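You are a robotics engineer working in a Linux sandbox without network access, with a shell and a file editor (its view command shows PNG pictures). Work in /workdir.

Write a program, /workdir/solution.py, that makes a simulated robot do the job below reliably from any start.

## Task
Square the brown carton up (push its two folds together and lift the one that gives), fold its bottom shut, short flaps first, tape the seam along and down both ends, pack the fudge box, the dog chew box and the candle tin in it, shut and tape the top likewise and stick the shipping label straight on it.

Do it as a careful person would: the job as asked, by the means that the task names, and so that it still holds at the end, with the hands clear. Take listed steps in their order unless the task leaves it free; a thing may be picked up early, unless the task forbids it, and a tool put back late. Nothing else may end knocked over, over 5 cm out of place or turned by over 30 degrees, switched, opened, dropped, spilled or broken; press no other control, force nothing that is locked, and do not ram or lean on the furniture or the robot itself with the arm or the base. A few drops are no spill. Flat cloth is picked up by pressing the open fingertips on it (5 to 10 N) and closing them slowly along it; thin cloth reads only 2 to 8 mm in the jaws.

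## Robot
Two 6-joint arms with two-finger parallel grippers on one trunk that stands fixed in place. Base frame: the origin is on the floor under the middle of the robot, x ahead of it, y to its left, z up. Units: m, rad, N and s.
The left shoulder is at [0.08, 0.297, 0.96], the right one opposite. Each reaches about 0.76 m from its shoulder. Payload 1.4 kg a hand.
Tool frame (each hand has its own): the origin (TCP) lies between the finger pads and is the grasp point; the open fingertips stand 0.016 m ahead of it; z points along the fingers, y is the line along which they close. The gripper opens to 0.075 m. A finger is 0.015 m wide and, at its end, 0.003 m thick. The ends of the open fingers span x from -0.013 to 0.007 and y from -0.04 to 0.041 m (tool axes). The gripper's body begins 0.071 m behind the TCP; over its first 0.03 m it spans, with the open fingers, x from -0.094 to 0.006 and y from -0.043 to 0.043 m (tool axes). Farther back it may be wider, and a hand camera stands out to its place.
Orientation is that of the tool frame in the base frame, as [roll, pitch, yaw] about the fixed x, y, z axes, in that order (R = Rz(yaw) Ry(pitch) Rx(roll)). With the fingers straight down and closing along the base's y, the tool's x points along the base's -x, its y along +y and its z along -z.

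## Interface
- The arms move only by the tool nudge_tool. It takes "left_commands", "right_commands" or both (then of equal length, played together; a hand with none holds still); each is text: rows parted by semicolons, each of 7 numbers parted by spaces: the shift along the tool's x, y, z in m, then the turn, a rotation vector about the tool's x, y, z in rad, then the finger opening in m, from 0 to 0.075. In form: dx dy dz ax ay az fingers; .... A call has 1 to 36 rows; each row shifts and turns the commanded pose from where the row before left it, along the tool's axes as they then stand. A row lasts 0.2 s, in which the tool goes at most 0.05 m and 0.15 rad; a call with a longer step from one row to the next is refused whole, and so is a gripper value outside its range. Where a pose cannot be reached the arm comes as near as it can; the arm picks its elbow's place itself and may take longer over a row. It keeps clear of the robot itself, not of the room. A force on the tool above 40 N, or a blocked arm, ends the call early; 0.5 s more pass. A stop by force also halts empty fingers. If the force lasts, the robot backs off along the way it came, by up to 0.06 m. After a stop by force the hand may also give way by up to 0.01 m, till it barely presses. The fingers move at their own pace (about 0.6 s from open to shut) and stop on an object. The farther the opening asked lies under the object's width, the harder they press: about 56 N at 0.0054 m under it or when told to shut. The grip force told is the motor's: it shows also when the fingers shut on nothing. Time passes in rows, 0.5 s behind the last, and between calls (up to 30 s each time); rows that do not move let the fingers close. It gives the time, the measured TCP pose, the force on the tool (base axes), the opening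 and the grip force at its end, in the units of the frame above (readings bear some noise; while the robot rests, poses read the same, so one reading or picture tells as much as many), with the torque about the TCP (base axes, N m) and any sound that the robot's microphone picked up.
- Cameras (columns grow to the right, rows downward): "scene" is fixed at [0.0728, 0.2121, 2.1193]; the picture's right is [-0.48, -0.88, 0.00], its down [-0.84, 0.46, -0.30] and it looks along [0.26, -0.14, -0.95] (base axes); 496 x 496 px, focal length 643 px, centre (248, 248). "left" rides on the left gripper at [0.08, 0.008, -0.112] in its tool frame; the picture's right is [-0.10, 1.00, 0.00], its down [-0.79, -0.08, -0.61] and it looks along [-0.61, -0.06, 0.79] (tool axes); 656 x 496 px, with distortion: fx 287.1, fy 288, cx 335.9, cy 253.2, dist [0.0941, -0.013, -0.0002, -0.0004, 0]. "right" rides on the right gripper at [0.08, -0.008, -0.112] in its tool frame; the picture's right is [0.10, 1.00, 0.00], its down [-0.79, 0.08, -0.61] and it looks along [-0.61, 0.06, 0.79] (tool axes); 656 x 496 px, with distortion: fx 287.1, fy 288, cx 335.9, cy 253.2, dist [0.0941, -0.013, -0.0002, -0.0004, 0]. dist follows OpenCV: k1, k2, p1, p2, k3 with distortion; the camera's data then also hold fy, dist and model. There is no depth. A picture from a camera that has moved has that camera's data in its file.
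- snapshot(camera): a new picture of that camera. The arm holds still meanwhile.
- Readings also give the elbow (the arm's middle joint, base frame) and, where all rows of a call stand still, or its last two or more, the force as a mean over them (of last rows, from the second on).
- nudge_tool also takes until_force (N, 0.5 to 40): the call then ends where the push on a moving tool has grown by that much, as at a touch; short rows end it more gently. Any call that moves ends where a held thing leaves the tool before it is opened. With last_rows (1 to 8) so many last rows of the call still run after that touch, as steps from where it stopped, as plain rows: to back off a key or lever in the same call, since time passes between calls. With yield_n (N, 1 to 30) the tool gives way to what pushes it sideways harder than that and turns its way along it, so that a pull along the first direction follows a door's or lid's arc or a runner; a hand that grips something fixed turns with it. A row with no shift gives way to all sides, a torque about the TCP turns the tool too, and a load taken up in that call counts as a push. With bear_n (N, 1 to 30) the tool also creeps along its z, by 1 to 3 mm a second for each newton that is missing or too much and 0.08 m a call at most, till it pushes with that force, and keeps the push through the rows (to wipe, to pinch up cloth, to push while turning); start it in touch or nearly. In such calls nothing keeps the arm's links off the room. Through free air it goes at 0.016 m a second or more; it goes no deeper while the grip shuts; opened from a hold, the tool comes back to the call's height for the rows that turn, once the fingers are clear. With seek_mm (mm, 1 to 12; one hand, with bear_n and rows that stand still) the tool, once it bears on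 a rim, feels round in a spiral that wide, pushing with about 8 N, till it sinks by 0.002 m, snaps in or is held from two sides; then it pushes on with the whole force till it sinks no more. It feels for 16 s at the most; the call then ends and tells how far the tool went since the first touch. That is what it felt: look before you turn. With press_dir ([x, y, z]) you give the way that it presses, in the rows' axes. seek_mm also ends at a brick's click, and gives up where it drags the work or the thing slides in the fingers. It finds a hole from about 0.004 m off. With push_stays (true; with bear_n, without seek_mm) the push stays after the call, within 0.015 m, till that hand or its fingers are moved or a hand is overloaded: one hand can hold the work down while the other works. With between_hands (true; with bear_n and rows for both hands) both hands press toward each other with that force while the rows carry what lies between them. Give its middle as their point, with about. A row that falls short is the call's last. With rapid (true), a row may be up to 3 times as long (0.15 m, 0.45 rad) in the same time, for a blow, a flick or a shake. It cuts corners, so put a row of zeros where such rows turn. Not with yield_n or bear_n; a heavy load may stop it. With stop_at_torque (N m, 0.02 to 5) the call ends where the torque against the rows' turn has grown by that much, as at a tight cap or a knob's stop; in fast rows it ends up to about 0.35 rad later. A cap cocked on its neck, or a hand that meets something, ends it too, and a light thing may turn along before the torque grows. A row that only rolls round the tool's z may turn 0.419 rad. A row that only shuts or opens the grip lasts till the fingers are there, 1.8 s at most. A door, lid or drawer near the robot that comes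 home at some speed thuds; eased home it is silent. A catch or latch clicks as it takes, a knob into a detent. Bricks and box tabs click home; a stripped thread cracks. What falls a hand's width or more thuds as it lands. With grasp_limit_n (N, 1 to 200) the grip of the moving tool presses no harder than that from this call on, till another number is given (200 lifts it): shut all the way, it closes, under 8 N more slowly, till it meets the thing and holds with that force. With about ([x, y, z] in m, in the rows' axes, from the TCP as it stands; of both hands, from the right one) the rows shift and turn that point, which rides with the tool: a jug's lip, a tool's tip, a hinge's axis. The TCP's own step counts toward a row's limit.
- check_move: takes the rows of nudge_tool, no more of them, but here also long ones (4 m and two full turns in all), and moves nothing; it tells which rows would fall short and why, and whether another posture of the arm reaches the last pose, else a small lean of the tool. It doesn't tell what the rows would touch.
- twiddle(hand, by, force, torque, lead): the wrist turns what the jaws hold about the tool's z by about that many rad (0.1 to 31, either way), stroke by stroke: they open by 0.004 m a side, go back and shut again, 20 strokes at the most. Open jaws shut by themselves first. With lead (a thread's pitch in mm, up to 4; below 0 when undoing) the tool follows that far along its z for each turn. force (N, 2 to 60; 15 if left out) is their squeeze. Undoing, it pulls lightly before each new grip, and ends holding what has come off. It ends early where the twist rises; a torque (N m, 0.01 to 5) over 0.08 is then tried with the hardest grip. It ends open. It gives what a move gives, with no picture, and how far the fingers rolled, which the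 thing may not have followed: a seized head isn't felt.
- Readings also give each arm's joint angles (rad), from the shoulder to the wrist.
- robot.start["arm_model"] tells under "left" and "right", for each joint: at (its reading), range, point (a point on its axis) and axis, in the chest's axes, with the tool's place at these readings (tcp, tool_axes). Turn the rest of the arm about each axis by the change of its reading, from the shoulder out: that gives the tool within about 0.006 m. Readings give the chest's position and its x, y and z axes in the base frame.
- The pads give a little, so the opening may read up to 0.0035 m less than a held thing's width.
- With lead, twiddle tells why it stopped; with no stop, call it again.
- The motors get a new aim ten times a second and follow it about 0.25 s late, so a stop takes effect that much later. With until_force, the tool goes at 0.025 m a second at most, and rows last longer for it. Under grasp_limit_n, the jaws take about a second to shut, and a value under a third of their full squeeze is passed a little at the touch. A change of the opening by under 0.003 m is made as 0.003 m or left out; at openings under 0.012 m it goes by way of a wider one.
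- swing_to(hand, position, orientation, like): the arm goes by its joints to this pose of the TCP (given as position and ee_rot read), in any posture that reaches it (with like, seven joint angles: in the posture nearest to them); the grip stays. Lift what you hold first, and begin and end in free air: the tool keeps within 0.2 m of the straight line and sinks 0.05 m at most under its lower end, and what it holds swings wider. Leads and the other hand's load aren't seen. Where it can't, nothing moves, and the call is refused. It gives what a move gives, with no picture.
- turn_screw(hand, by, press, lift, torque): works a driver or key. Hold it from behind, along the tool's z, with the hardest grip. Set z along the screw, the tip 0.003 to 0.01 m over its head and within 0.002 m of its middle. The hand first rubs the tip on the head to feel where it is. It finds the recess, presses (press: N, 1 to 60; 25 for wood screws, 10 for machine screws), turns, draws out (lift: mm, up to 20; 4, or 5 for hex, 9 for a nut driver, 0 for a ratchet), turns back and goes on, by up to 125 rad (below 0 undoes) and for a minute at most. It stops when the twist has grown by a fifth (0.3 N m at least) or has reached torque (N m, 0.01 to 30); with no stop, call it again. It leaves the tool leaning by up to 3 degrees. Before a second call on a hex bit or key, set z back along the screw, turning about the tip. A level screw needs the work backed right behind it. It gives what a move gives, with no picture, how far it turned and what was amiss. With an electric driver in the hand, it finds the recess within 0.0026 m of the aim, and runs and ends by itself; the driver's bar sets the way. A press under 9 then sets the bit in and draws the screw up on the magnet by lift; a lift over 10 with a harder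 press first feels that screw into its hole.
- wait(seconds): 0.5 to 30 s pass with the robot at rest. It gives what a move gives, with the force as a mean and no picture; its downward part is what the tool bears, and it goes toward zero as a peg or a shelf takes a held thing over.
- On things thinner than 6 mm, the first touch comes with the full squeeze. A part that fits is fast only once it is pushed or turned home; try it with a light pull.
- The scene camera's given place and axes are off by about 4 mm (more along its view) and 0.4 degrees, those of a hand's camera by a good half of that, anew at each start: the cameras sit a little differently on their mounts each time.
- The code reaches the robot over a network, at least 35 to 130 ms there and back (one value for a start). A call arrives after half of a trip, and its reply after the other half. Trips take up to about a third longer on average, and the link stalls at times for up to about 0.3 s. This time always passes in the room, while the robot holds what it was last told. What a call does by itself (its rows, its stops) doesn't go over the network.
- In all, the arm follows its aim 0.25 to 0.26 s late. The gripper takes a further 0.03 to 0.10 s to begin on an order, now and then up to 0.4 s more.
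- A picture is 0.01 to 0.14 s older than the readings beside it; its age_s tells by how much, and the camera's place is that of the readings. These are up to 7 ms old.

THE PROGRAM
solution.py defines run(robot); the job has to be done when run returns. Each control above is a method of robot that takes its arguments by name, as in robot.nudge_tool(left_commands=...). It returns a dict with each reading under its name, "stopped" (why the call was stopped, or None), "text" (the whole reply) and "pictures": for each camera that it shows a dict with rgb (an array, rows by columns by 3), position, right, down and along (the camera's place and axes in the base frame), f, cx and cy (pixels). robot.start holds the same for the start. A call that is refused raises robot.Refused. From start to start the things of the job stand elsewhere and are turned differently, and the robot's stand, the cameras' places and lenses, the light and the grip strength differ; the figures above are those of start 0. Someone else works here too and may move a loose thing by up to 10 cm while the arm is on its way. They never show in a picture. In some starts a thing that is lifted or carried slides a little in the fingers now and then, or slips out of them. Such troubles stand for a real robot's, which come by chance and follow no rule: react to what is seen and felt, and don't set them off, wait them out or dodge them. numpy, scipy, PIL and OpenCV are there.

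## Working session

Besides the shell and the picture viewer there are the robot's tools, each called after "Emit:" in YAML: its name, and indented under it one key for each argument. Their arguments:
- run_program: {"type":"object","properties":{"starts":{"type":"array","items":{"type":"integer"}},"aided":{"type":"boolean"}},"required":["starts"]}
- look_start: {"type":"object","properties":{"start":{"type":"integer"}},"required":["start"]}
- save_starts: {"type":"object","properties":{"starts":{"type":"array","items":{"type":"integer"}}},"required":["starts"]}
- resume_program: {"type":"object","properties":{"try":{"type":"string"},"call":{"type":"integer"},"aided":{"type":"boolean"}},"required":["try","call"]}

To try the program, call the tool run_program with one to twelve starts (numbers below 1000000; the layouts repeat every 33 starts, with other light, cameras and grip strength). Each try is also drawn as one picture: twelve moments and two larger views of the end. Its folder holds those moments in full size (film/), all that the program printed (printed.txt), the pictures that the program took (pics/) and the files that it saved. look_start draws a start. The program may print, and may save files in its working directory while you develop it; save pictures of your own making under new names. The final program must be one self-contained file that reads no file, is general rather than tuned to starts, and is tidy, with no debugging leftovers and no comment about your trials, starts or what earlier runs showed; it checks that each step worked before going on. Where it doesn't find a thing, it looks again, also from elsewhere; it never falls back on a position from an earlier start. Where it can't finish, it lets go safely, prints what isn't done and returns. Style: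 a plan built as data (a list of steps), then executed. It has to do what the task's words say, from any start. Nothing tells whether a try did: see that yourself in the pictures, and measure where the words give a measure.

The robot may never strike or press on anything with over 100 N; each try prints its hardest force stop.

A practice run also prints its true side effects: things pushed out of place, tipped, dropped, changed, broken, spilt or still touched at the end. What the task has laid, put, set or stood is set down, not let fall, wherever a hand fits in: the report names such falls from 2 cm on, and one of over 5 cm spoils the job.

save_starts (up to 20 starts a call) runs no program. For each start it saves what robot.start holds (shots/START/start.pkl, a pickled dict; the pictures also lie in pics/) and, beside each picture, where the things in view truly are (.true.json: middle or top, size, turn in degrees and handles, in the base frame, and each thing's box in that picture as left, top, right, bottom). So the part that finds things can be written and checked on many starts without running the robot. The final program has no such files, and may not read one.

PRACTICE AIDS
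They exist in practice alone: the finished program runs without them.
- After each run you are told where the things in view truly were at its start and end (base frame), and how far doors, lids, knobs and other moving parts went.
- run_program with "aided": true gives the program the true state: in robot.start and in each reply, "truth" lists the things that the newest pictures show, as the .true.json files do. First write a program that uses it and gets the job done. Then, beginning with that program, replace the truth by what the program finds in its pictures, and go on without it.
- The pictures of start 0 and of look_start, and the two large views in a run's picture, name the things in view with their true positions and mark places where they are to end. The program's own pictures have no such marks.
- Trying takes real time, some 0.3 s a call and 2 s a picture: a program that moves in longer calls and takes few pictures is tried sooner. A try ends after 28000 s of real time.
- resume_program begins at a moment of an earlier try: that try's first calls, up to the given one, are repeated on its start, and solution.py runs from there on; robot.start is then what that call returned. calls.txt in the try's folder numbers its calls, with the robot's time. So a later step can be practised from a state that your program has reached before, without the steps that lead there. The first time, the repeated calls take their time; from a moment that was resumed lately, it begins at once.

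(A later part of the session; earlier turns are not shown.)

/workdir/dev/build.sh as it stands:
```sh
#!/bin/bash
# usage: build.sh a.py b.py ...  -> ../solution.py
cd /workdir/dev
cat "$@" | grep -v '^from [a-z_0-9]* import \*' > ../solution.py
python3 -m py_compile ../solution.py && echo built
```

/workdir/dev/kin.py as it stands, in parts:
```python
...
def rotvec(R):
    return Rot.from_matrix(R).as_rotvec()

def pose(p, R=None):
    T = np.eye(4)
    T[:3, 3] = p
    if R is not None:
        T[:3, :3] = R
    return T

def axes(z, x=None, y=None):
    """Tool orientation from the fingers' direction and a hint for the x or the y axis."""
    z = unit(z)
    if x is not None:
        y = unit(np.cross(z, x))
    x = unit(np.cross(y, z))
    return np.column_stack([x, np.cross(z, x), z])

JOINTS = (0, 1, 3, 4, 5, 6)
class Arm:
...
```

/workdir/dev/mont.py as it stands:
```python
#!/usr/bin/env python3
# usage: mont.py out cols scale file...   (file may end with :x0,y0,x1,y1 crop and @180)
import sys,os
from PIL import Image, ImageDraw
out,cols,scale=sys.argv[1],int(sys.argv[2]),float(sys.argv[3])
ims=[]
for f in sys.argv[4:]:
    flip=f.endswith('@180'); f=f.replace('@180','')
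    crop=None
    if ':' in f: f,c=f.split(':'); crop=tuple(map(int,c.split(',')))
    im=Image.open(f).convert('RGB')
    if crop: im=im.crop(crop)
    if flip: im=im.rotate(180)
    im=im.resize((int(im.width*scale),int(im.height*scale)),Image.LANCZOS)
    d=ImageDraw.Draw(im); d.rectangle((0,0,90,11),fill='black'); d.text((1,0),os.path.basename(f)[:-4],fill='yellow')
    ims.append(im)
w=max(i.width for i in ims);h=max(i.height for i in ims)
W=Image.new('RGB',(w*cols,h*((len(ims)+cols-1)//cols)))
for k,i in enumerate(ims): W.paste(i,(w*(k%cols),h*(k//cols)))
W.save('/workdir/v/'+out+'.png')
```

View /workdir/v/a.png

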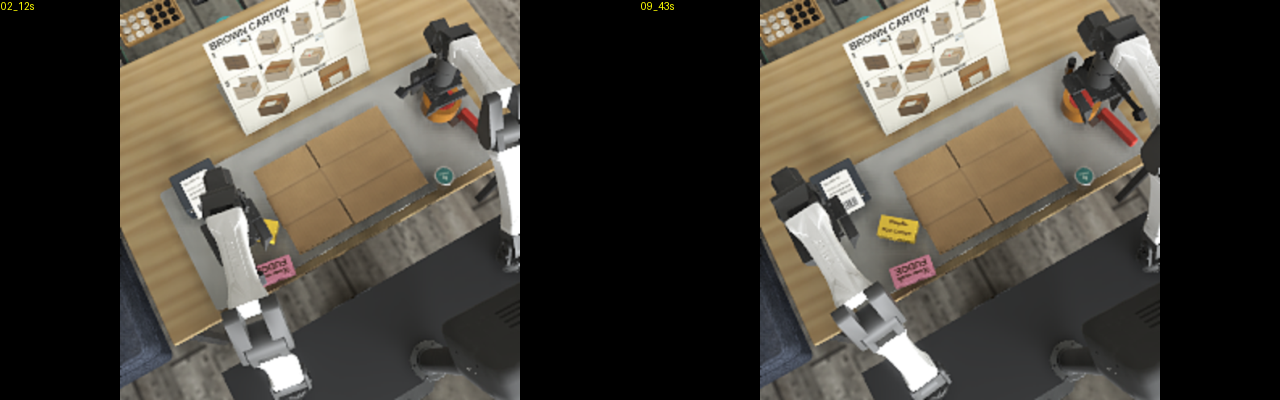

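```bash
cd /workdir/dev
cat > rig.py <<'EOF'
from kin import *
HANDS = ("left", "right")
OPEN = 0.075

def between(A, B, s):
    R = A[:3, :3] @ Rot.from_rotvec(s * rotvec(A[:3, :3].T @ B[:3, :3])).as_matrix()
    return pose(A[:3, 3] + s * (B[:3, 3] - A[:3, 3]), R)

def gap(A, B):
    return np.linalg.norm(B[:3, 3] - A[:3, 3]), np.linalg.norm(rotvec(A[:3, :3].T @ B[:3, :3]))

def shifted(T, d):
    return pose(T[:3, 3] + d, T[:3, :3])

class Rig:
    def __init__(self, robot):
        self.robot = robot
        self.last = robot.start
        self.arm = {h: Arm(robot.start, h) for h in HANDS}
        self.cmd = {h: self.at(h) for h in HANDS}
        self.grip = {h: OPEN for h in HANDS}

    def at(self, hand):
        r = self.last
        return pose(r[hand + "_position"], Rot.from_euler("xyz", r[hand + "_ee_rot"]).as_matrix())

    def joints(self, hand):
        return np.array(self.last[hand + "_joint angles"])[list(JOINTS)]

    def width(self, hand):
        return self.last[hand + "_width"]

    def force(self, hand):
        return np.array(self.last.get(hand + "_mean force", self.last[hand + "_contact_force"]))

    def move(self, step=0.035, turn=0.13, grip=None, rest=0, **kw):
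        paths = {h: kw.pop(h) for h in HANDS if h in kw}
        paths = {h: list(p) if isinstance(p, list) else [p] for h, p in paths.items()}
        self.grip.update(grip or {})
        rows = {h: [] for h in paths}
        prev = {h: self.cmd[h] for h in paths}
        for k in range(len(next(iter(paths.values())))):
            gaps = [gap(prev[h], paths[h][k]) for h in paths]
            n = int(np.ceil(max(1, *[max(d / step, a / turn) for d, a in gaps]) - 1e-9))
            for h in paths:
                rows[h] += [between(prev[h], paths[h][k], (i + 1) / n) for i in range(n)]
                prev[h] = paths[h][k]
        for h in paths:
            rows[h] += [prev[h]] * rest
        total = len(next(iter(rows.values())))
        size = int(np.ceil(total / np.ceil(total / 36)))
        for k in range(0, total, size):
            text = {}
            for h in paths:
                lines = []
                for T in rows[h][k:k + size]:
                    D = np.linalg.inv(self.cmd[h]) @ T
                    lines.append(" ".join("%.6f" % v for v in (*D[:3, 3], *rotvec(D[:3, :3]), self.grip[h])))
                    self.cmd[h] = T
                text[h + "_commands"] = ";".join(lines)
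            self.last = self.robot.nudge_tool(**text, **kw)
            if self.last["stopped"]:
                for h in paths:
                    self.cmd[h] = self.at(h)
                return self.last["stopped"]

    def jaws(self, **kw):
        grip = {h: kw.pop(h) for h in HANDS if h in kw}
        return self.move(grip=grip, **{h: self.cmd[h] for h in grip}, **kw)

    def wait(self, seconds):
        self.last = self.robot.wait(seconds=seconds)

    def snap(self, camera):
        self.shot = self.robot.snapshot(camera=camera)
        return self.shot["pictures"][camera]
EOF
cat > dbg.py <<'EOF'
from rig import *
import pickle, os, json, cv2
np.set_printoptions(precision=4, suppress=True, linewidth=170)
_log = open('log.txt', 'w')
def log(*a):
    print(*a, file=_log, flush=True)
_n = [0]
TRUTH = {}
def upd(r):
    for t in r.get('truth', []) or []:
        TRUTH[t['name']] = t
    return {t['name']: t for t in r.get('truth', []) or []}
def pic(g, cam, tag):
    p = g.snap(cam)
    _n[0] += 1
    name = '%02d%s_%s' % (_n[0], cam[0], tag)
    cv2.imwrite(name + '.png', p['rgb'][..., ::-1])
    pickle.dump(dict(pic=p, truth=g.shot.get('truth'), last={k: v for k, v in g.last.items() if k not in ('pictures', 'truth')}), open(name + '.pkl', 'wb'))
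    upd(g.shot)
    return p
def state(g, tag, hands=HANDS):
    T = upd(g.last)
    s = '[%s t=%.0f]' % (tag, g.last['clock'])
    if g.last.get('stopped'): s += ' STOP ' + str(g.last['stopped'])
    for k in g.last:
        if 'sound' in k or 'heard' in k: s += ' %s=%s' % (k, g.last[k])
    c = T.get('brown carton')
    if c: s += ' C%s y%s t%s' % (c['centre'], c.get('yaw'), c.get('tilt'))
    for n, t in sorted(T.items(), key=lambda a: a[0].split()[::-1]):
        if 'now' in t:
            w = n.split()[2:]
            s += ' %s=%.0f' % (''.join(x[0] for x in (w[:2] if len(w) == 3 else [w[0], 'W'])), t['now'])
    for h in hands:
        M, C = g.at(h), g.cmd[h]
        s += '\n     %s p%s e%s r%s F%s w%.4f' % (h[0], np.round(M[:3, 3], 3), np.round((M[:3, 3] - C[:3, 3]) * 1000).astype(int), np.round(np.degrees(rotvec(M[:3, :3] @ C[:3, :3].T)), 1), np.round(g.force(h), 1), g.width(h))
    log(s)
def tip(p, R, ahead=0.016):
    return pose(np.asarray(p, float) - R[:, 2] * ahead, R)
D2R = np.pi / 180
DOWN = axes([0, 0, -1], y=[0, 1, 0])
BOARD = 0.748
EOF
cat > t1.py <<'EOF'
import pickle
from dbg import *
s=pickle.load(open('../shots/0/start.pkl','rb'))
A={h:Arm(s,h) for h in HANDS}
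def ik(h,T):
    q,e=A[h].ik(T,[0.3,1.0,1.6,0.3,1.57,0],iters=100)
    return q,e
if __name__=='__main__':
  for th in (20,30,40,50):
    for xa,nm in (([-1,0,0],'cam robot'),([0,-1,0],'cam in'),([0,1,0],'cam out')):
      for lean in (0,0.4):
        z=[lean,-np.sin(th*D2R),-np.cos(th*D2R)]
        R=axes(z,x=xa)
        q,e=ik('left',tip([0.45,0.115,0.75],R))
        print(th,nm,lean,np.round(q,2),round(e,4))
EOF
python3 t1.py
```

```text
20 cam robot 0 [0.28 0.9  1.45 0.7  1.24 0.29] 0.0
20 cam robot 0.4 [0.32 0.63 1.99 0.04 1.39 0.44] 0.0
20 cam in 0 [0.21 0.78 1.76 0.53 1.23 1.79] 0.0001
20 cam in 0.4 [ 0.26  0.61  2.21 -0.15  1.36  1.81] 0.0001
20 cam out 0 [ 0.4   0.77  1.63  0.6   1.25 -1.15] 0.0
20 cam out 0.4 [ 0.49  0.57  2.12 -0.05  1.46 -1.12] 0.0
30 cam robot 0 [0.21 0.9  1.51 0.61 1.06 0.24] 0.0
30 cam robot 0.4 [ 0.25  0.64  2.06 -0.09  1.2   0.45] 0.0
30 cam in 0 [0.14 0.82 1.8  0.45 1.05 1.73] 0.0001
30 cam in 0.4 [ 0.18  0.67  2.23 -0.27  1.17  1.75] 0.0
30 cam out 0 [ 0.33  0.74  1.72  0.5   1.08 -1.2 ] 0.0
30 cam out 0.4 [ 0.42  0.55  2.22 -0.21  1.29 -1.18] 0.0
40 cam robot 0 [0.15 0.93 1.55 0.54 0.88 0.2 ] 0.0
40 cam robot 0.4 [ 0.18  0.69  2.1  -0.24  1.02  0.49] 0.0001
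40 cam in 0 [0.09 0.88 1.8  0.39 0.88 1.68] 0.0
40 cam in 0.4 [ 0.12  0.75  2.23 -0.4   0.99  1.7 ] 0.0
40 cam out 0 [ 0.25  0.74  1.79  0.41  0.9  -1.24] 0.0001
40 cam out 0.4 [ 0.35  0.57  2.31 -0.39  1.12 -1.23] 0.0
50 cam robot 0 [0.1  0.97 1.56 0.48 0.7  0.16] 0.0
50 cam robot 0.4 [ 0.12  0.76  2.13 -0.4   0.85  0.55] 0.0
50 cam in 0 [0.04 0.96 1.78 0.34 0.7  1.64] 0.0
50 cam in 0.4 [ 0.07  0.86  2.21 -0.54  0.82  1.65] 0.0
50 cam out 0 [ 0.19  0.76  1.83  0.33  0.72 -1.29] 0.0
50 cam out 0.4 [ 0.27  0.62  2.38 -0.61  0.95 -1.28] 0.0
```

```bash
cd /workdir/dev
cat > e2.py <<'EOF'
from dbg import *
def run(robot):
    g=Rig(robot); upd(robot.start)
    c=np.array(TRUTH['brown carton']['centre']); yaw=TRUTH['brown carton']['yaw']*D2R
    u=np.array([np.cos(yaw),np.sin(yaw),0]); up=np.array([0,0,1.]); c[2]=BOARD
    th=35*D2R
    RL=axes(u*np.sin(th)-up*np.cos(th),x=[-1,0,0]); RR=axes(-u*np.sin(th)-up*np.cos(th),x=[-1,0,0])
    pl=c-u*0.14; pr=c+u*0.31
    g.move(left=tip(pl+up*0.15,RL),right=tip(pr+up*0.15,RR),grip=dict(left=0,right=0)); state(g,'above')
    g.move(left=tip(pl+up*0.025,RL),right=tip(pr+up*0.025,RR)); state(g,'low')
    pic(g,'scene','low'); pic(g,'left','low'); pic(g,'right','low')
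    for h,p,R in (('left',pl,RL),('right',pr,RR)):
        g.move(**{h:tip(p-up*0.02,R)},step=0.004,until_force=6); state(g,'touch '+h); log(g.last['text'][:300])
        g.move(**{h:shifted(g.cmd[h],up*0.002)},rest=2); state(g,'up '+h)
    L=g.cmd['left']; Rr=g.cmd['right']
    g.move(left=shifted(L,u*0.02),right=shifted(Rr,-u*0.02),step=0.005); state(g,'in')
    pic(g,'scene','in'); pic(g,'left','in'); pic(g,'right','in'); state(g,'in')
    g.move(right=shifted(Rr,-u*0.03),step=0.005); state(g,'in2')
    z0=Rr[2,3]+RR[2,2]*0.016
    hinge=c+u*0.12; hinge[2]=z0
    for a in (8,16,25,35,50,65,80,90,100,110):
        r=0.16
        g.move(right=tip(hinge+r*(u*np.cos(a*D2R)+up*np.sin(a*D2R)),RR),step=0.01)
        if a in (16,50,90,110): pic(g,'scene','a%d'%a); pic(g,'right','a%d'%a)
        state(g,'a%d'%a)
    g.move(right=shifted(g.cmd['right'],u*0.15+up*0.03),step=0.02); pic(g,'scene','rel'); state(g,'rel')
    g.wait(5); state(g,'wait')
EOF
./build.sh kin.py rig.py dbg.py e2.py
```

```text
built
```

Emit:
run_program:
  starts: [11]
  aided: true

```text
start 11: the program ran to its end; ended at 34 s after 35 calls; force stops 0; side effects: none; picture: runs/005_start11/film.png
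truly, at the start (base frame, m): brown carton middle [0.425, -0.005, 0.75], turned -90.0 degrees; fudge box middle [0.31, 0.24, 0.766], turned -86.0 degrees; brown carton inside top [0.38, -0.005, 0.836], turned -90.0 degrees; dog chew box middle [0.418, 0.236, 0.768], turned -146.0 degrees; candle tin middle [0.315, -0.355, 0.768], turned -90.0 degrees; shipping label middle [0.545, 0.26, 0.823], turned -90.0 degrees; brown carton left bottom flap middle [0.335, 0.03, 0.757], turned to 0.0 degrees (shut 90.0, open 0.0); brown carton back bottom flap middle [0.331, -0.175, 0.76], turned to 0.0 degrees (shut 90.0, open 0.0); brown carton front bottom flap middle [0.331, -0.005, 0.75], turned to 0.0 degrees (shut 90.0, open 0.0); brown carton left wall middle [0.425, 0.03, 0.757], turned to 2.0 degrees (shut 90.0, open 0.0); label feeder middle [0.571, 0.26, 0.785], turned -90.0 degrees; brown carton right bottom flap middle [0.335, -0.21, 0.753], turned to -0.0 degrees (shut 90.0, open 0.0); brown carton back wall middle [0.425, -0.175, 0.76], turned to 178.0 degrees (shut 90.0, open 0.0); brown carton left top flap middle [0.515, 0.03, 0.757], turned to 0.0 degrees (shut 90.0, open 0.0); grey packing board middle [0.45, -0.09, 0.744], turned -90.0 degrees; brown carton right wall middle [0.425, -0.21, 0.753], turned to 2.0 degrees (shut 90.0, open 0.0)
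truly, at the end (base frame, m): brown carton middle [0.424, 0.002, 0.75], turned -90.0 degrees; fudge box middle [0.31, 0.24, 0.766], turned -86.0 degrees; brown carton inside top [0.38, 0.002, 0.836], turned -90.0 degrees; dog chew box middle [0.418, 0.236, 0.768], turned -146.0 degrees; candle tin middle [0.315, -0.355, 0.768], turned -90.0 degrees; shipping label middle [0.545, 0.26, 0.823], turned -90.0 degrees; brown carton left wall middle [0.424, 0.037, 0.757], turned to 2.0 degrees (shut 90.0, open 0.0); brown carton left top flap middle [0.514, 0.037, 0.757], turned to 0.0 degrees (shut 90.0, open 0.0); brown carton left bottom flap middle [0.335, 0.037, 0.757], turned to 0.0 degrees (shut 90.0, open 0.0); brown carton front top flap middle [0.518, 0.002, 0.75], turned to 0.0 degrees (shut 90.0, open 0.0); brown carton front bottom flap middle [0.331, 0.002, 0.75], turned to 0.0 degrees (shut 90.0, open 0.0); brown carton right wall middle [0.425, -0.203, 0.753], turned to 2.0 degrees (shut 90.0, open 0.0); brown carton back wall middle [0.425, -0.168, 0.76], turned to 178.0 degrees (shut 90.0, open 0.0); label feeder middle [0.571, 0.26, 0.785], turned -90.0 degrees; brown carton right bottom flap middle [0.335, -0.203, 0.753], turned to -0.0 degrees (shut 90.0, open 0.0); brown carton right top flap middle [0.515, -0.203, 0.753], turned to -0.0 degrees (shut 90.0, open 0.0)
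truly, parts that move: brown carton left bottom flap turns from 90 (shut) to 0 (open) degrees: 0 at the start, 0 to 0 on the way, 0 at the end; brown carton back bottom flap turns from 90 (shut) to 0 (open) degrees: 0 at the start, 0 to 0 on the way, 0 at the end; brown carton front bottom flap turns from 90 (shut) to 0 (open) degrees: 0 at the start, 0 to 0 on the way, 0 at the end; brown carton left wall turns from 90 (shut) to 0 (open) degrees: 2 at the start, 2 to 2 on the way, 2 at the end; brown carton right bottom flap turns from 90 (shut) to 0 (open) degrees: -0 at the start, -0 to -0 on the way, -0 at the end; brown carton back wall turns from 90 (shut) to 0 (open) degrees: 178 at the start, 178 to 178 on the way, 178 at the end; brown carton left top flap turns from 90 (shut) to 0 (open) degrees: 0 at the start, 0 to 0 on the way, 0 at the end; brown carton right wall turns from 90 (shut) to 0 (open) degrees: 2 at the start, 2 to 2 on the way, 2 at the end
```

```bash
cd /workdir/runs; cd $(ls -d * | tail -1); pwd; ls; cat log.txt
```

```text
/workdir/runs/005_start11
01s_low.pkl
01s_low.png
02l_low.pkl
02l_low.png
03r_low.pkl
03r_low.png
04s_in.pkl
04s_in.png
05l_in.pkl
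05l_in.png
06r_in.pkl
06r_in.png
07s_a16.pkl
07s_a16.png
08r_a16.pkl
08r_a16.png
09s_a50.pkl
09s_a50.png
10r_a50.pkl
10r_a50.png
11s_a90.pkl
11s_a90.png
12r_a90.pkl
12r_a90.png
13s_a110.pkl
13s_a110.png
14r_a110.pkl
14r_a110.png
15s_rel.pkl
15s_rel.png
calls.txt
film
film.png
log.txt
pics
printed.txt
solution.py
[above t=2] C[0.425, -0.005, 0.75] y-90.0 t0 lb=0 rb=-0 bt=0 lt=0 rt=-0 bW=178 lW=2 rW=2
     l p[0.424 0.144 0.912] e[-1  0  0] r[ 0.3  0.5 -0. ] F[-5.5  0.  -0.3] w0.0000
     r p[ 0.424 -0.326  0.911] e[-2 -2  0] r[-0.3  0.  -0.2] F[-6.   2.4 -0.8] w0.0000
[low t=4] C[0.425, -0.005, 0.75] y-90.0 t0 lb=0 rb=-0 bt=0 ft=0 lt=0 rt=-0 bW=178 lW=2 rW=2
     l p[0.431 0.145 0.791] e[6 1 5] r[ 0.2 -0.8 -0. ] F[0.6 0.  1.3] w0.0000
     r p[ 0.427 -0.327  0.788] e[ 2 -3  1] r[-0.5 -0.3 -0.1] F[-2.5  1.   0.4] w0.0000
[touch left t=5] STOP stopped in row 3 (left hand): the force on the tool changed by as much as was asked; the commanded pose now lies on the row's line, as far along as the tool got C[0.425, -0.005, 0.75] y-90.0 t0 bb=0 fb=0 lb=0 rb=-0 bt=0 lt=0 bW=178 lW=2 rW=2
     l p[0.431 0.144 0.791] e[0 0 0] r[0. 0. 0.] F[-1.   1.1  0.7] w0.0000
     r p[ 0.427 -0.327  0.788] e[ 2 -3  2] r[-0.5 -0.3 -0.1] F[ 0.3  0.3 -0.4] w0.0000
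clock: 5.2
left_position: [0.4306, 0.1436, 0.7914]
left_ee_rot: [-2.534, 0.014, 3.138]
left_contact_force: [-1.0, 1.1, 0.7]
left_moment: [-0.02, -0.05, 0.06]
left_width: 0.0
left_gripper_force: 39.2
left_joint angles: [0.148, 0.771, 0.0, 1.662, 0.593, 0.972, 0.176]
left_elbow: [0.262, 0.2699, 1.149]
[up left t=6] C[0.425, -0.005, 0.75] y-90.0 t0 bb=0 fb=0 lb=0 rb=-0 bt=0 lt=0 bW=178 lW=2 rW=2
     l p[0.43  0.144 0.792] e[ 0  0 -2] r[0. 0. 0.] F[ 0.  -0.2 -0.4] w0.0000
     r p[ 0.427 -0.327  0.788] e[ 2 -3  2] r[-0.5 -0.3 -0.1] F[ 0.3 -0.1  0.2] w0.0000
[touch right t=9] STOP stopped in row 10 (right hand): the force on the tool changed by as much as was asked; the commanded pose now lies on the row's line, as far along as the tool got C[0.425, -0.005, 0.75] y-90.0 t0 bb=0 fb=0 lb=0 rb=-0 bt=0 lt=0 bW=178 lW=2 rW=2
     l p[0.431 0.144 0.791] e[ 0  0 -2] r[-0.   0.   0.1] F[-1.2 -0.5 -0.3] w0.0000
     r p[ 0.427 -0.327  0.764] e[0 0 0] r[0. 0. 0.] F[ 0.6 -0.2  0.8] w0.0000
clock: 8.8
left_position: [0.4306, 0.1438, 0.7914]
left_ee_rot: [-2.534, 0.014, 3.14]
left_contact_force: [-1.2, -0.5, -0.3]
left_moment: [-0.02, 0.0, 0.03]
left_width: 0.0
left_gripper_force: 39.8
left_joint angles: [0.147, 0.771, 0.0, 1.662, 0.593, 0.972, 0.176]
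left_elbow: [0.262, 0.2699, 1.149]

[up right t=10] C[0.425, -0.005, 0.75] y-90.0 t0 bb=0 fb=0 lb=0 rb=-0 bt=0 lt=0 bW=178 lW=2 rW=2
     l p[0.431 0.144 0.792] e[ 0  0 -2] r[-0.   0.   0.1] F[ 0.1 -0.1  0. ] w0.0000
     r p[ 0.427 -0.327  0.764] e[ 0  0 -2] r[0. 0. 0.] F[ 1.9 -0.7 -1.3] w0.0000
[in t=11] C[0.425, -0.005, 0.75] y-90.0 t0 bb=0 fb=0 lb=0 rb=-0 bt=0 lt=0 bW=178 lW=2 rW=2
     l p[0.43  0.126 0.793] e[-1  2  0] r[-0.2  0.2 -0. ] F[-0.9  0.5  0. ] w0.0000
     r p[ 0.426 -0.309  0.763] e[-2 -2 -3] r[-0.3  0.3 -0. ] F[ 0.1 -0.9 -0.6] w0.0000
[in t=11] C[0.425, -0.005, 0.75] y-90.0 t0 bb=0 fb=0 lb=0 rb=-0 bt=0 lt=0 bW=178 lW=2 rW=2
     l p[0.43  0.126 0.793] e[-1  2  0] r[-0.2  0.2 -0. ] F[-0.9  0.5  0. ] w0.0000
     r p[ 0.426 -0.309  0.763] e[-2 -2 -3] r[-0.3  0.3 -0. ] F[ 0.1 -0.9 -0.6] w0.0000
[in2 t=12] C[0.425, -0.003, 0.75] y-90.0 t0 bb=0 fb=0 lb=0 rb=-0 bt=0 lt=0 bW=178 lW=2 rW=2
     l p[0.43  0.125 0.793] e[-1  1  0] r[-0.2  0.2 -0. ] F[-0.5  0.5  0.4] w0.0000
     r p[ 0.426 -0.3    0.763] e[-2 -3 -3] r[-0.5  0.2 -0.1] F[ 0.8 -0.6  0.2] w0.0000
[a8 t=14] C[0.424, 0.002, 0.75] y-90.0 t0 bb=0 fb=0 lb=0 rb=-0 bt=0 lt=0 bW=178 lW=2 rW=2
     l p[0.43  0.125 0.793] e[-1  1  0] r[-0.2  0.2 -0. ] F[-0.5  0.3 -0.2] w0.0000
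     r p[ 0.422 -0.295  0.784] e[-3 -3 -4] r[-0.3  0.2 -0.1] F[ 3.3 -1.6 -2.5] w0.0000
[a16 t=15] C[0.424, 0.002, 0.75] y-90.0 t0 bb=0 fb=0 lb=0 rb=-0 bt=0 lt=0 bW=178 lW=2 rW=2
     l p[0.43  0.124 0.793] e[-1  1  0] r[-0.2  0.2 -0. ] F[-0.8  0.3  1. ] w0.0000
     r p[ 0.422 -0.289  0.804] e[-3 -1 -6] r[-0.3  0.5  0. ] F[-1.7 -0.4 -0.7] w0.0000
[a25 t=16] C[0.424, 0.002, 0.75] y-90.0 t0 bb=0 fb=0 lb=0 rb=-0 bt=0 lt=0 bW=178 lW=2 rW=2
     l p[0.43  0.124 0.793] e[-1  1  0] r[-0.2  0.2 -0. ] F[-1.8  0.9  0.3] w0.0000
     r p[ 0.423 -0.282  0.827] e[-2 -2 -6] r[-0.4  0.3  0. ] F[-0.4 -0.9 -0.7] w0.0000
[a35 t=17] C[0.424, 0.002, 0.75] y-90.0 t0 bb=0 fb=0 lb=0 rb=-0 bt=0 lt=0 bW=178 lW=2 rW=2
     l p[0.43  0.124 0.793] e[-1  1  0] r[-0.2  0.1 -0. ] F[-1.   0.8  0.5] w0.0000
     r p[ 0.423 -0.268  0.852] e[-2 -3 -6] r[-0.3  0.3 -0. ] F[ 3.4 -1.  -0.6] w0.0000
[a50 t=19] C[0.424, 0.002, 0.75] y-90.0 t0 bb=0 fb=0 lb=0 rb=-0 bt=0 lt=0 bW=178 lW=2 rW=2
     l p[0.43  0.124 0.793] e[-1  1  0] r[-0.2  0.1 -0. ] F[-0.4  0.2  0.4] w0.0000
     r p[ 0.424 -0.237  0.883] e[-2  0 -6] r[-0.5  0.2  0. ] F[-2.1 -1.2 -1. ] w0.0000
[a65 t=20] C[0.424, 0.002, 0.75] y-90.0 t0 bb=0 fb=0 lb=0 rb=-0 ft=0 lt=0 rt=-0 bW=178 lW=2 rW=2
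     l p[0.43  0.124 0.793] e[-1  1  0] r[-0.2  0.1 -0. ] F[0.2 0.  0.9] w0.0000
     r p[ 0.424 -0.204  0.905] e[-1 -2 -6] r[-0.5  0.2  0. ] F[-0.4  0.3 -1.1] w0.0000
[a80 t=22] C[0.424, 0.002, 0.75] y-90.0 t0 bb=0 fb=0 lb=0 rb=-0 bt=0 ft=0 lt=0 bW=178 lW=2 rW=2
     l p[0.43  0.124 0.793] e[-1  1  0] r[-0.2  0.1 -0. ] F[-0.3  0.2  0.5] w0.0000
     r p[ 0.423 -0.164  0.919] e[-2 -2 -4] r[-0.3  0.6 -0. ] F[ 0.3 -1.2 -1.1] w0.0000
[a90 t=23] C[0.424, 0.002, 0.75] y-90.0 t0 bb=0 fb=0 lb=0 bt=0 ft=0 lt=0 bW=178 lW=2 rW=2
     l p[0.43  0.124 0.793] e[-1  1  0] r[-0.2  0.1 -0. ] F[-1.4  0.   1.1] w0.0000
     r p[ 0.422 -0.135  0.922] e[-3 -1 -4] r[-0.   0.4  0. ] F[-0.9 -0.8 -0.8] w0.0000
[a100 t=24] C[0.424, 0.002, 0.75] y-90.0 t0 bb=0 fb=0 lb=0 ft=0 lt=0 bW=178 lW=2 rW=2
     l p[0.43  0.124 0.793] e[-1  1  0] r[-0.2  0.1 -0. ] F[-0.7  0.6  0.6] w0.0000
     r p[ 0.423 -0.107  0.924] e[-2 -1  0] r[-0.  -0.2 -0. ] F[-4.   0.  -1.7] w0.0000
[a110 t=26] C[0.424, 0.002, 0.75] y-90.0 t0 bb=0 fb=0 lb=0 bt=0 ft=0 lt=0 bW=178 lW=2
     l p[0.43  0.124 0.793] e[-1  1  0] r[-0.2  0.1 -0. ] F[-1.2  0.7  0. ] w0.0000
     r p[ 0.422 -0.08   0.917] e[-3  0  0] r[-0.2 -0.1  0.1] F[-2.7 -1.1 -0.2] w0.0000
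[rel t=28] C[0.424, 0.002, 0.75] y-90.0 t0 fb=0 lb=0 rb=-0 ft=0 lt=0 rt=-0 bW=178 lW=2 rW=2
     l p[0.43  0.124 0.793] e[-1  1  0] r[-0.2  0.1 -0. ] F[-0.5  0.2 -0.2] w0.0000
     r p[ 0.424 -0.228  0.945] e[-1  1 -1] r[-0.7 -0.2  0. ] F[-5.   0.9 -1.3] w0.0000
[wait t=34] C[0.424, 0.002, 0.75] y-90.0 t0 fb=0 lb=0 rb=-0 ft=0 lt=0 rt=-0 bW=178 lW=2 rW=2
     l p[0.43  0.124 0.793] e[-1  1  0] r[-0.2  0.1 -0. ] F[-0.7  0.1  0.2] w0.0000
     r p[ 0.424 -0.228  0.945] e[-1  1 -1] r[-0.7 -0.3  0. ] F[-1.9  0.4 -0.3] w0.0000
```

```bash
cd /workdir/runs/005_start11; /workdir/dev/mont.py a 3 0.8 04s_in.png 05l_in.png 06r_in.png
```

```text
(no output)
```

View /workdir/v/a.png

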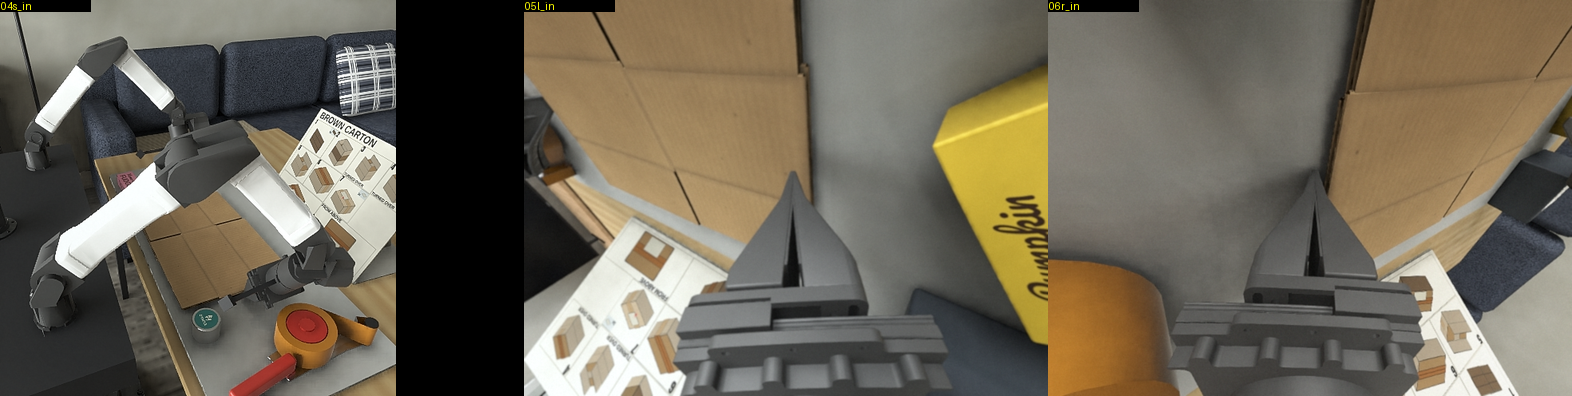

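```bash
cd /workdir/dev
python3 - <<'EOF'
s=open('dbg.py').read()
a=s.index('def state('); b=s.index('def tip(')
s=s[:a]+'''_prev = {}
def ints(v, k=1):
    return ','.join('%d' % round(x * k) for x in v)
def state(g, tag, hands=HANDS):
    T = upd(g.last)
    s = '%s t%.0f' % (tag, g.last['clock'])
    if g.last.get('stopped'): s += ' STOP(' + str(g.last['stopped'])[8:60] + ')'
    for k in g.last:
        if 'sound' in k or 'heard' in k or 'micro' in k: s += ' %s=%s' % (k, g.last[k])
    def changed(key, text):
        if _prev.get(key) != text:
            _prev[key] = text
            return ' ' + key + text
        return ''
    for key, n in (('C', 'brown carton'), ('G', 'red tape gun'), ('L', 'shipping label'), ('Fu', 'fudge box'), ('Do', 'dog chew box'), ('Ti', 'candle tin')):
        c = T.get(n)
        if c: s += changed(key, '[%s y%.0f t%s]' % (ints(c['centre'], 1000), c.get('yaw'), c.get('tilt')))
    for n, t in sorted(T.items(), key=lambda a: a[0].split()[::-1]):
        if 'now' in t and 'back wall' not in n:
            w = n.split()[2:]
            s += changed(''.join(x[0] for x in w[:2]) if len(w) == 3 else 'W', '=%d' % round(t['now']))
    for h in hands:
        M, C = g.at(h), g.cmd[h]
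        s += ' |%s %s e%s r%s F%s w%.1f' % (h[0], ints(M[:3, 3], 1000), ints(M[:3, 3] - C[:3, 3], 1000), ints(np.degrees(rotvec(M[:3, :3] @ C[:3, :3].T))), ints(g.force(h)), g.width(h) * 1000)
    log(s)
'''+s[b:]
open('dbg.py','w').write(s)
s=open('e2.py').read()
s=s.replace("until_force=6); state(g,'touch '+h); log(g.last['text'][:300])","until_force=12); state(g,'touch '+h,[h])").replace("state(g,'up '+h)","state(g,'up '+h,[h])").replace("state(g,'a%d'%a)","state(g,'a%d'%a,['right'])").replace("; pic(g,'right','a%d'%a)","").replace("    pic(g,'scene','low'); pic(g,'left','low'); pic(g,'right','low')\n","")
s=s.replace("shifted(Rr,-u*0.03),step=0.005); state(g,'in2')","shifted(Rr,-u*0.035),step=0.005); state(g,'in2')")
open('e2.py','w').write(s)
EOF
cat > last.sh <<'EOF'
#!/bin/bash
cd /workdir/runs; cd $(ls -d * | tail -1); ln -sfn $(pwd) /workdir/L; basename $(pwd); cat log.txt
EOF
chmod +x last.sh; ./build.sh kin.py rig.py dbg.py e2.py
```

```text
built
```

Emit:
run_program:
  starts: [11]
  aided: true

```text
start 11: the program ran to its end; ended at 34 s after 28 calls; force stops 0; side effects: none; picture: runs/006_start11/film.png
truly, at the start (base frame, m): brown carton middle [0.425, -0.005, 0.75], turned -90.0 degrees; fudge box middle [0.31, 0.24, 0.766], turned -86.0 degrees; brown carton inside top [0.38, -0.005, 0.836], turned -90.0 degrees; dog chew box middle [0.418, 0.236, 0.768], turned -146.0 degrees; candle tin middle [0.315, -0.355, 0.768], turned -90.0 degrees; shipping label middle [0.545, 0.26, 0.823], turned -90.0 degrees; brown carton left bottom flap middle [0.335, 0.03, 0.757], turned to 0.0 degrees (shut 90.0, open 0.0); brown carton back bottom flap middle [0.331, -0.175, 0.76], turned to 0.0 degrees (shut 90.0, open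 0.0); brown carton front bottom flap middle [0.331, -0.005, 0.75], turned to 0.0 degrees (shut 90.0, open 0.0); brown carton left wall middle [0.425, 0.03, 0.757], turned to 2.0 degrees (shut 90.0, open 0.0); label feeder middle [0.571, 0.26, 0.785], turned -90.0 degrees; brown carton right bottom flap middle [0.335, -0.21, 0.753], turned to -0.0 degrees (shut 90.0, open 0.0); brown carton back wall middle [0.425, -0.175, 0.76], turned to 178.0 degrees (shut 90.0, open 0.0); brown carton left top flap middle [0.515, 0.03, 0.757], turned to 0.0 degrees (shut 90.0, open 0.0); grey packing board middle [0.45, -0.09, 0.744], turned -90.0 degrees; brown carton right wall middle [0.425, -0.21, 0.753], turned to 2.0 degrees (shut 90.0, open 0.0)
truly, at the end (base frame, m): brown carton middle [0.424, 0.005, 0.75], turned -91.0 degrees; fudge box middle [0.31, 0.24, 0.766], turned -86.0 degrees; brown carton inside top [0.379, 0.005, 0.836], turned -91.0 degrees; dog chew box middle [0.418, 0.236, 0.768], turned -146.0 degrees; candle tin middle [0.315, -0.355, 0.768], turned -90.0 degrees; shipping label middle [0.545, 0.26, 0.823], turned -90.0 degrees; brown carton left wall middle [0.424, 0.04, 0.757], turned to 2.0 degrees (shut 90.0, open 0.0); brown carton left top flap middle [0.514, 0.039, 0.757], turned to 0.0 degrees (shut 90.0, open 0.0); brown carton left bottom flap middle [0.334, 0.041, 0.757], turned to 0.0 degrees (shut 90.0, open 0.0); brown carton front top flap middle [0.518, 0.004, 0.75], turned to 0.0 degrees (shut 90.0, open 0.0); brown carton front bottom flap middle [0.33, 0.006, 0.75], turned to 0.0 degrees (shut 90.0, open 0.0); brown carton right wall middle [0.422, -0.2, 0.753], turned to 2.0 degrees (shut 90.0, open 0.0); brown carton back wall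 middle [0.422, -0.165, 0.76], turned to 178.0 degrees (shut 90.0, open 0.0); brown carton right top flap middle [0.512, -0.201, 0.753], turned to -0.0 degrees (shut 90.0, open 0.0); label feeder middle [0.571, 0.26, 0.785], turned -90.0 degrees; brown carton right bottom flap middle [0.332, -0.199, 0.753], turned to -0.0 degrees (shut 90.0, open 0.0)
truly, parts that move: brown carton left bottom flap turns from 90 (shut) to 0 (open) degrees: 0 at the start, 0 to 0 on the way, 0 at the end; brown carton back bottom flap turns from 90 (shut) to 0 (open) degrees: 0 at the start, 0 to 0 on the way, 0 at the end; brown carton front bottom flap turns from 90 (shut) to 0 (open) degrees: 0 at the start, 0 to 0 on the way, 0 at the end; brown carton left wall turns from 90 (shut) to 0 (open) degrees: 2 at the start, 2 to 2 on the way, 2 at the end; brown carton right bottom flap turns from 90 (shut) to 0 (open) degrees: -0 at the start, -0 to -0 on the way, -0 at the end; brown carton back wall turns from 90 (shut) to 0 (open) degrees: 178 at the start, 178 to 178 on the way, 178 at the end; brown carton left top flap turns from 90 (shut) to 0 (open) degrees: 0 at the start, 0 to 0 on the way, 0 at the end; brown carton right wall turns from 90 (shut) to 0 (open) degrees: 2 at the start, 2 to 2 on the way, 2 at the end
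```

```bash
/workdir/dev/last.sh
```

```text
006_start11
above t2 C[425,-5,750 y-90 t0] G[439,-466,777 y10 t0] L[545,260,823 y-90 t0] Fu[310,240,766 y-86 t0] Do[418,236,768 y-146 t0] Ti[315,-355,768 y-90 t0] bb=0 lb=0 rb=0 lt=0 rt=0 W=2 |l 424,144,912 e-1,0,1 r0,0,0 F-4,0,0 w0.0 |r 423,-326,912 e-2,-2,1 r0,0,0 F-6,2,-1 w0.0
low t4 bt=0 ft=0 |l 431,145,792 e6,1,5 r0,-1,0 F2,0,0 w0.0 |r 426,-326,788 e1,-2,2 r0,-1,0 F0,0,0 w0.0
touch left t5 STOP(in row 5 (left hand): the force on the tool changed ) |l 430,145,791 e0,0,0 r0,0,0 F2,0,1 w0.0
up left t6 |l 430,145,791 e0,0,-2 r0,0,0 F1,0,0 w0.0
touch right t9 |r 429,-326,762 e4,-2,20 r0,-1,0 F2,-2,7 w0.0
up right t11 |r 428,-326,761 e4,-2,18 r0,-1,0 F0,-1,6 w0.0
in t12 G[439,-467,777 y10 t0] fb=0 |l 430,127,793 e0,2,-1 r0,0,0 F-2,1,0 w0.0 |r 430,-319,761 e5,-15,18 r0,-1,-2 F1,-6,8 w0.0
in t12 |l 430,127,793 e0,2,-1 r0,0,0 F-2,1,0 w0.0 |r 430,-319,761 e5,-15,18 r0,-1,-2 F1,-6,8 w0.0
in2 t13 G[439,-466,777 y10 t0] |l 430,127,793 e0,2,-1 r0,0,0 F-1,0,1 w0.0 |r 433,-306,762 e8,-17,18 r-1,-1,-2 F1,-6,8 w0.0
a8 t14 C[425,-3,750 y-90 t0] |r 427,-301,763 e2,-8,-2 r-1,-1,0 F3,-2,-1 w0.0
a16 t16 C[424,5,750 y-91 t0] |r 423,-292,784 e-2,-5,-4 r-1,0,0 F-1,0,-1 w0.0
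a25 t17 |r 424,-285,806 e-1,-6,-5 r-1,0,0 F0,-1,0 w0.0
a35 t18 |r 424,-270,831 e-1,-5,-4 r-1,0,0 F2,-1,-1 w0.0
a50 t20 |r 424,-240,861 e-1,-3,-5 r-1,0,0 F0,-2,-1 w0.0
a65 t21 |r 423,-206,883 e-2,-4,-5 r-1,0,0 F-3,0,-1 w0.0
a80 t23 |r 423,-166,897 e-2,-5,-4 r0,0,0 F0,0,0 w0.0
a90 t24 |r 422,-137,900 e-3,-3,-3 r0,0,0 F1,-1,0 w0.0
a100 t25 |r 423,-110,901 e-2,-3,1 r0,-1,0 F-1,0,1 w0.0
a110 t26 |r 422,-82,895 e-3,-2,1 r0,-1,0 F-1,-1,0 w0.0
rel t28 |l 430,126,793 e1,2,-1 r0,0,0 F-3,0,0 w0.0 |r 424,-231,924 e-1,-1,0 r-1,-1,0 F-6,1,-1 w0.0
wait t34 |l 430,126,793 e1,2,0 r0,0,0 F-1,0,0 w0.0 |r 424,-231,924 e-1,-1,0 r-1,-1,0 F-2,1,0 w0.0
```

```bash
cd /workdir/dev
cat > e2.py <<'EOF'
from dbg import *
def run(robot):
    g=Rig(robot); upd(robot.start)
    c=np.array(TRUTH['brown carton']['centre']); yaw=TRUTH['brown carton']['yaw']*D2R
    u=np.array([np.cos(yaw),np.sin(yaw),0]); up=np.array([0,0,1.]); c[2]=BOARD
    th=35*D2R; fw=np.cross(up,u)
    c=c-fw*0.015
    RL=axes(u*np.sin(th)-up*np.cos(th)+fw*0.3,x=[-1,0,0]); RR=axes(-u*np.sin(th)-up*np.cos(th),x=[-1,0,0])
    pl=c-u*0.135; pr=c+u*0.305
    g.move(left=tip(pl+up*0.15,RL),right=tip(pr+up*0.15,RR),grip=dict(left=0,right=0))
    g.move(left=tip(pl-up*0.006,RL),right=tip(pr-up*0.006,RR),step=0.02); state(g,'low')
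    L=g.cmd['left']
    zr=g.at('right')[2,3]-0.016*np.cos(th)
    g.move(right=tip(np.r_[pr[:2],zr+0.001],RR)); state(g,'up',['right'])
    Rr=g.cmd['right']
    g.move(left=shifted(L,u*0.02),right=shifted(Rr,-u*0.035),step=0.005); state(g,'in')
    pic(g,'left','in'); pic(g,'right','in')
    hinge=c+u*0.12; hinge[2]=zr
    for a in (8,16,25,35,50,65,80,90,100,110):
        r=0.15
        g.move(right=tip(hinge+r*(u*np.cos(a*D2R)+up*np.sin(a*D2R)),RR),step=0.01)
        if a in (16,50,90,110): pic(g,'scene','a%d'%a)
        state(g,'a%d'%a,['right'])
    g.move(right=shifted(g.cmd['right'],u*0.2+up*0.03),step=0.02); pic(g,'scene','rel'); state(g,'rel')
    g.wait(5); state(g,'wait',[])
EOF
./build.sh kin.py rig.py dbg.py e2.py
```

```text
built
```

Emit:
run_program:
  starts: [11]
  aided: true

```text
start 11: the program ran to its end; ended at 28 s after 23 calls; force stops 0; side effects: parcel board is still touched; parcel is still touched; picture: runs/007_start11/film.png
truly, at the start (base frame, m): brown carton middle [0.425, -0.005, 0.75], turned -90.0 degrees; fudge box middle [0.31, 0.24, 0.766], turned -86.0 degrees; brown carton inside top [0.38, -0.005, 0.836], turned -90.0 degrees; dog chew box middle [0.418, 0.236, 0.768], turned -146.0 degrees; candle tin middle [0.315, -0.355, 0.768], turned -90.0 degrees; shipping label middle [0.545, 0.26, 0.823], turned -90.0 degrees; brown carton left bottom flap middle [0.335, 0.03, 0.757], turned to 0.0 degrees (shut 90.0, open 0.0); brown carton back bottom flap middle [0.331, -0.175, 0.76], turned to 0.0 degrees (shut 90.0, open 0.0); brown carton front bottom flap middle [0.331, -0.005, 0.75], turned to 0.0 degrees (shut 90.0, open 0.0); brown carton left wall middle [0.425, 0.03, 0.757],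 turned to 2.0 degrees (shut 90.0, open 0.0); label feeder middle [0.571, 0.26, 0.785], turned -90.0 degrees; brown carton right bottom flap middle [0.335, -0.21, 0.753], turned to -0.0 degrees (shut 90.0, open 0.0); brown carton back wall middle [0.425, -0.175, 0.76], turned to 178.0 degrees (shut 90.0, open 0.0); brown carton left top flap middle [0.515, 0.03, 0.757], turned to 0.0 degrees (shut 90.0, open 0.0); grey packing board middle [0.45, -0.09, 0.744], turned -90.0 degrees; brown carton right wall middle [0.425, -0.21, 0.753], turned to 2.0 degrees (shut 90.0, open 0.0)
truly, at the end (base frame, m): brown carton middle [0.43, -0.007, 0.75], turned -89.0 degrees; fudge box middle [0.31, 0.24, 0.766], turned -86.0 degrees; brown carton inside top [0.386, -0.008, 0.836], turned -89.0 degrees; dog chew box middle [0.418, 0.236, 0.768], turned -146.0 degrees; candle tin middle [0.315, -0.355, 0.768], turned -90.0 degrees; shipping label middle [0.545, 0.26, 0.823], turned -90.0 degrees; brown carton left wall middle [0.429, 0.031, 0.774], turned to 14.0 degrees (shut 90.0, open 0.0); brown carton left bottom flap middle [0.339, 0.029, 0.774], turned to 0.0 degrees (shut 90.0, open 0.0); brown carton left top flap middle [0.519, 0.034, 0.774], turned to 0.0 degrees (shut 90.0, open 0.0); brown carton front bottom flap middle [0.336, -0.009, 0.75], turned to 0.8 degrees (shut 90.0, open 0.0); brown carton back wall middle [0.434, -0.172, 0.795], turned to 166.0 degrees (shut 90.0, open 0.0); brown carton right wall middle [0.435, -0.21, 0.77], turned to 14.0 degrees (shut 90.0, open 0.0); brown carton right bottom flap middle [0.345, -0.212, 0.77], turned to -0.1 degrees (shut 90.0, open 0.0); brown carton back bottom flap middle [0.341, -0.174, 0.795], turned to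 0.0 degrees (shut 90.0, open 0.0); label feeder middle [0.571, 0.26, 0.785], turned -90.0 degrees; brown carton right top flap middle [0.525, -0.207, 0.77], turned to 0.1 degrees (shut 90.0, open 0.0)
truly, parts that move: brown carton left bottom flap turns from 90 (shut) to 0 (open) degrees: 0 at the start, 0 to 0 on the way, 0 at the end; brown carton back bottom flap turns from 90 (shut) to 0 (open) degrees: 0 at the start, 0 to 0 on the way, 0 at the end; brown carton front bottom flap turns from 90 (shut) to 0 (open) degrees: 0 at the start, 0 to 1.1 on the way, 0.8 at the end; brown carton left wall turns from 90 (shut) to 0 (open) degrees: 2 at the start, 2 to 74 on the way, 14 at the end; brown carton right bottom flap turns from 90 (shut) to 0 (open) degrees: -0 at the start, -0.1 to -0 on the way, -0.1 at the end; brown carton back wall turns from 90 (shut) to 0 (open) degrees: 178 at the start, 106 to 178 on the way, 166 at the end; brown carton left top flap turns from 90 (shut) to 0 (open) degrees: 0 at the start, 0 to 0 on the way, 0 at the end; brown carton right wall turns from 90 (shut) to 0 (open) degrees: 2 at the start, 2 to 74 on the way, 14 at the end
```

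```bash
/workdir/dev/last.sh
```

```text
007_start11
low t4 C[425,-5,750 y-90 t0] G[439,-466,777 y10 t0] L[545,260,823 y-90 t0] Fu[310,240,766 y-86 t0] Do[418,236,768 y-146 t0] Ti[315,-355,768 y-90 t0] bb=0 fb=0 lb=0 rb=0 lt=0 rt=0 W=2 |l 409,137,766 e3,-2,12 r-2,0,0 F-4,3,8 w0.0 |r 413,-321,762 e3,-2,7 r0,-1,0 F0,-2,5 w0.0
up t5 |r 412,-320,763 e2,-1,0 r0,0,0 F1,-1,0 w0.0
in t7 C[425,-1,750 y-90 t0] bt=0 |l 413,128,766 e8,10,12 r-1,-1,1 F-3,8,11 w0.0 |r 413,-297,762 e3,-13,0 r-2,-1,-1 F1,-5,2 w0.0
a8 t8 C[425,-1,753 y-90 t1] |r 413,-296,774 e3,-14,-9 r-3,-1,0 F0,-4,-2 w0.0
a16 t9 C[426,0,759 y-90 t5] |r 414,-295,795 e4,-16,-8 r-3,-1,0 F1,-5,-1 w0.0
a25 t11 C[426,1,766 y-90 t8] |r 415,-292,817 e5,-21,-8 r-4,-2,0 F1,-6,-1 w0.0
a35 t12 C[427,2,772 y-89 t11] |r 419,-286,839 e9,-29,-8 r-5,-3,-1 F2,-8,1 w0.0
a50 t13 C[428,4,780 y-89 t15] |r 421,-278,867 e11,-47,-10 r-9,-4,-1 F3,-14,2 w0.0
a65 t15 C[431,7,785 y-88 t17] |r 430,-268,886 e20,-71,-12 r-14,-6,-2 F1,-19,5 w0.0
a80 t16 C[430,0,752 y-88 t1] fb=1 W=74 |r 420,-171,909 e10,-11,0 r-5,-4,1 F-1,-1,2 w0.0
a90 t17 C[427,1,775 y-90 t11] W=69 |r 411,-145,909 e1,-11,-3 r-2,0,0 F-4,-2,0 w0.0
a100 t18 C[427,6,793 y-90 t20] |r 412,-119,909 e2,-11,-1 r-2,0,-1 F-2,-4,1 w0.0
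a110 t20 C[426,13,811 y-90 t29] W=57 |r 412,-102,903 e2,-19,0 r-3,0,-1 F-3,-4,1 w0.0
rel t22 C[430,-6,750 y-89 t0] ft=0 W=14 |l 416,124,767 e10,5,12 r0,-2,1 F-2,4,6 w0.0 |r 407,-282,932 e-3,1,-1 r0,0,0 F-4,2,-1 w0.0
wait t28 C[430,-7,750 y-89 t0]
```

```bash
cd /workdir/L; /workdir/dev/mont.py a 4 1.2 *s_a50.png:100,60,400,400 *s_a90.png:100,60,400,400 *s_a110.png:100,60,400,400 *s_rel.png:100,60,400,400 2>/dev/null || /workdir/dev/mont.py a 4 1.2 $(for t in a50 a90 a110 rel; do echo $(ls *s_$t.png):100,60,400,400; done)
```

```text
(no output)
```

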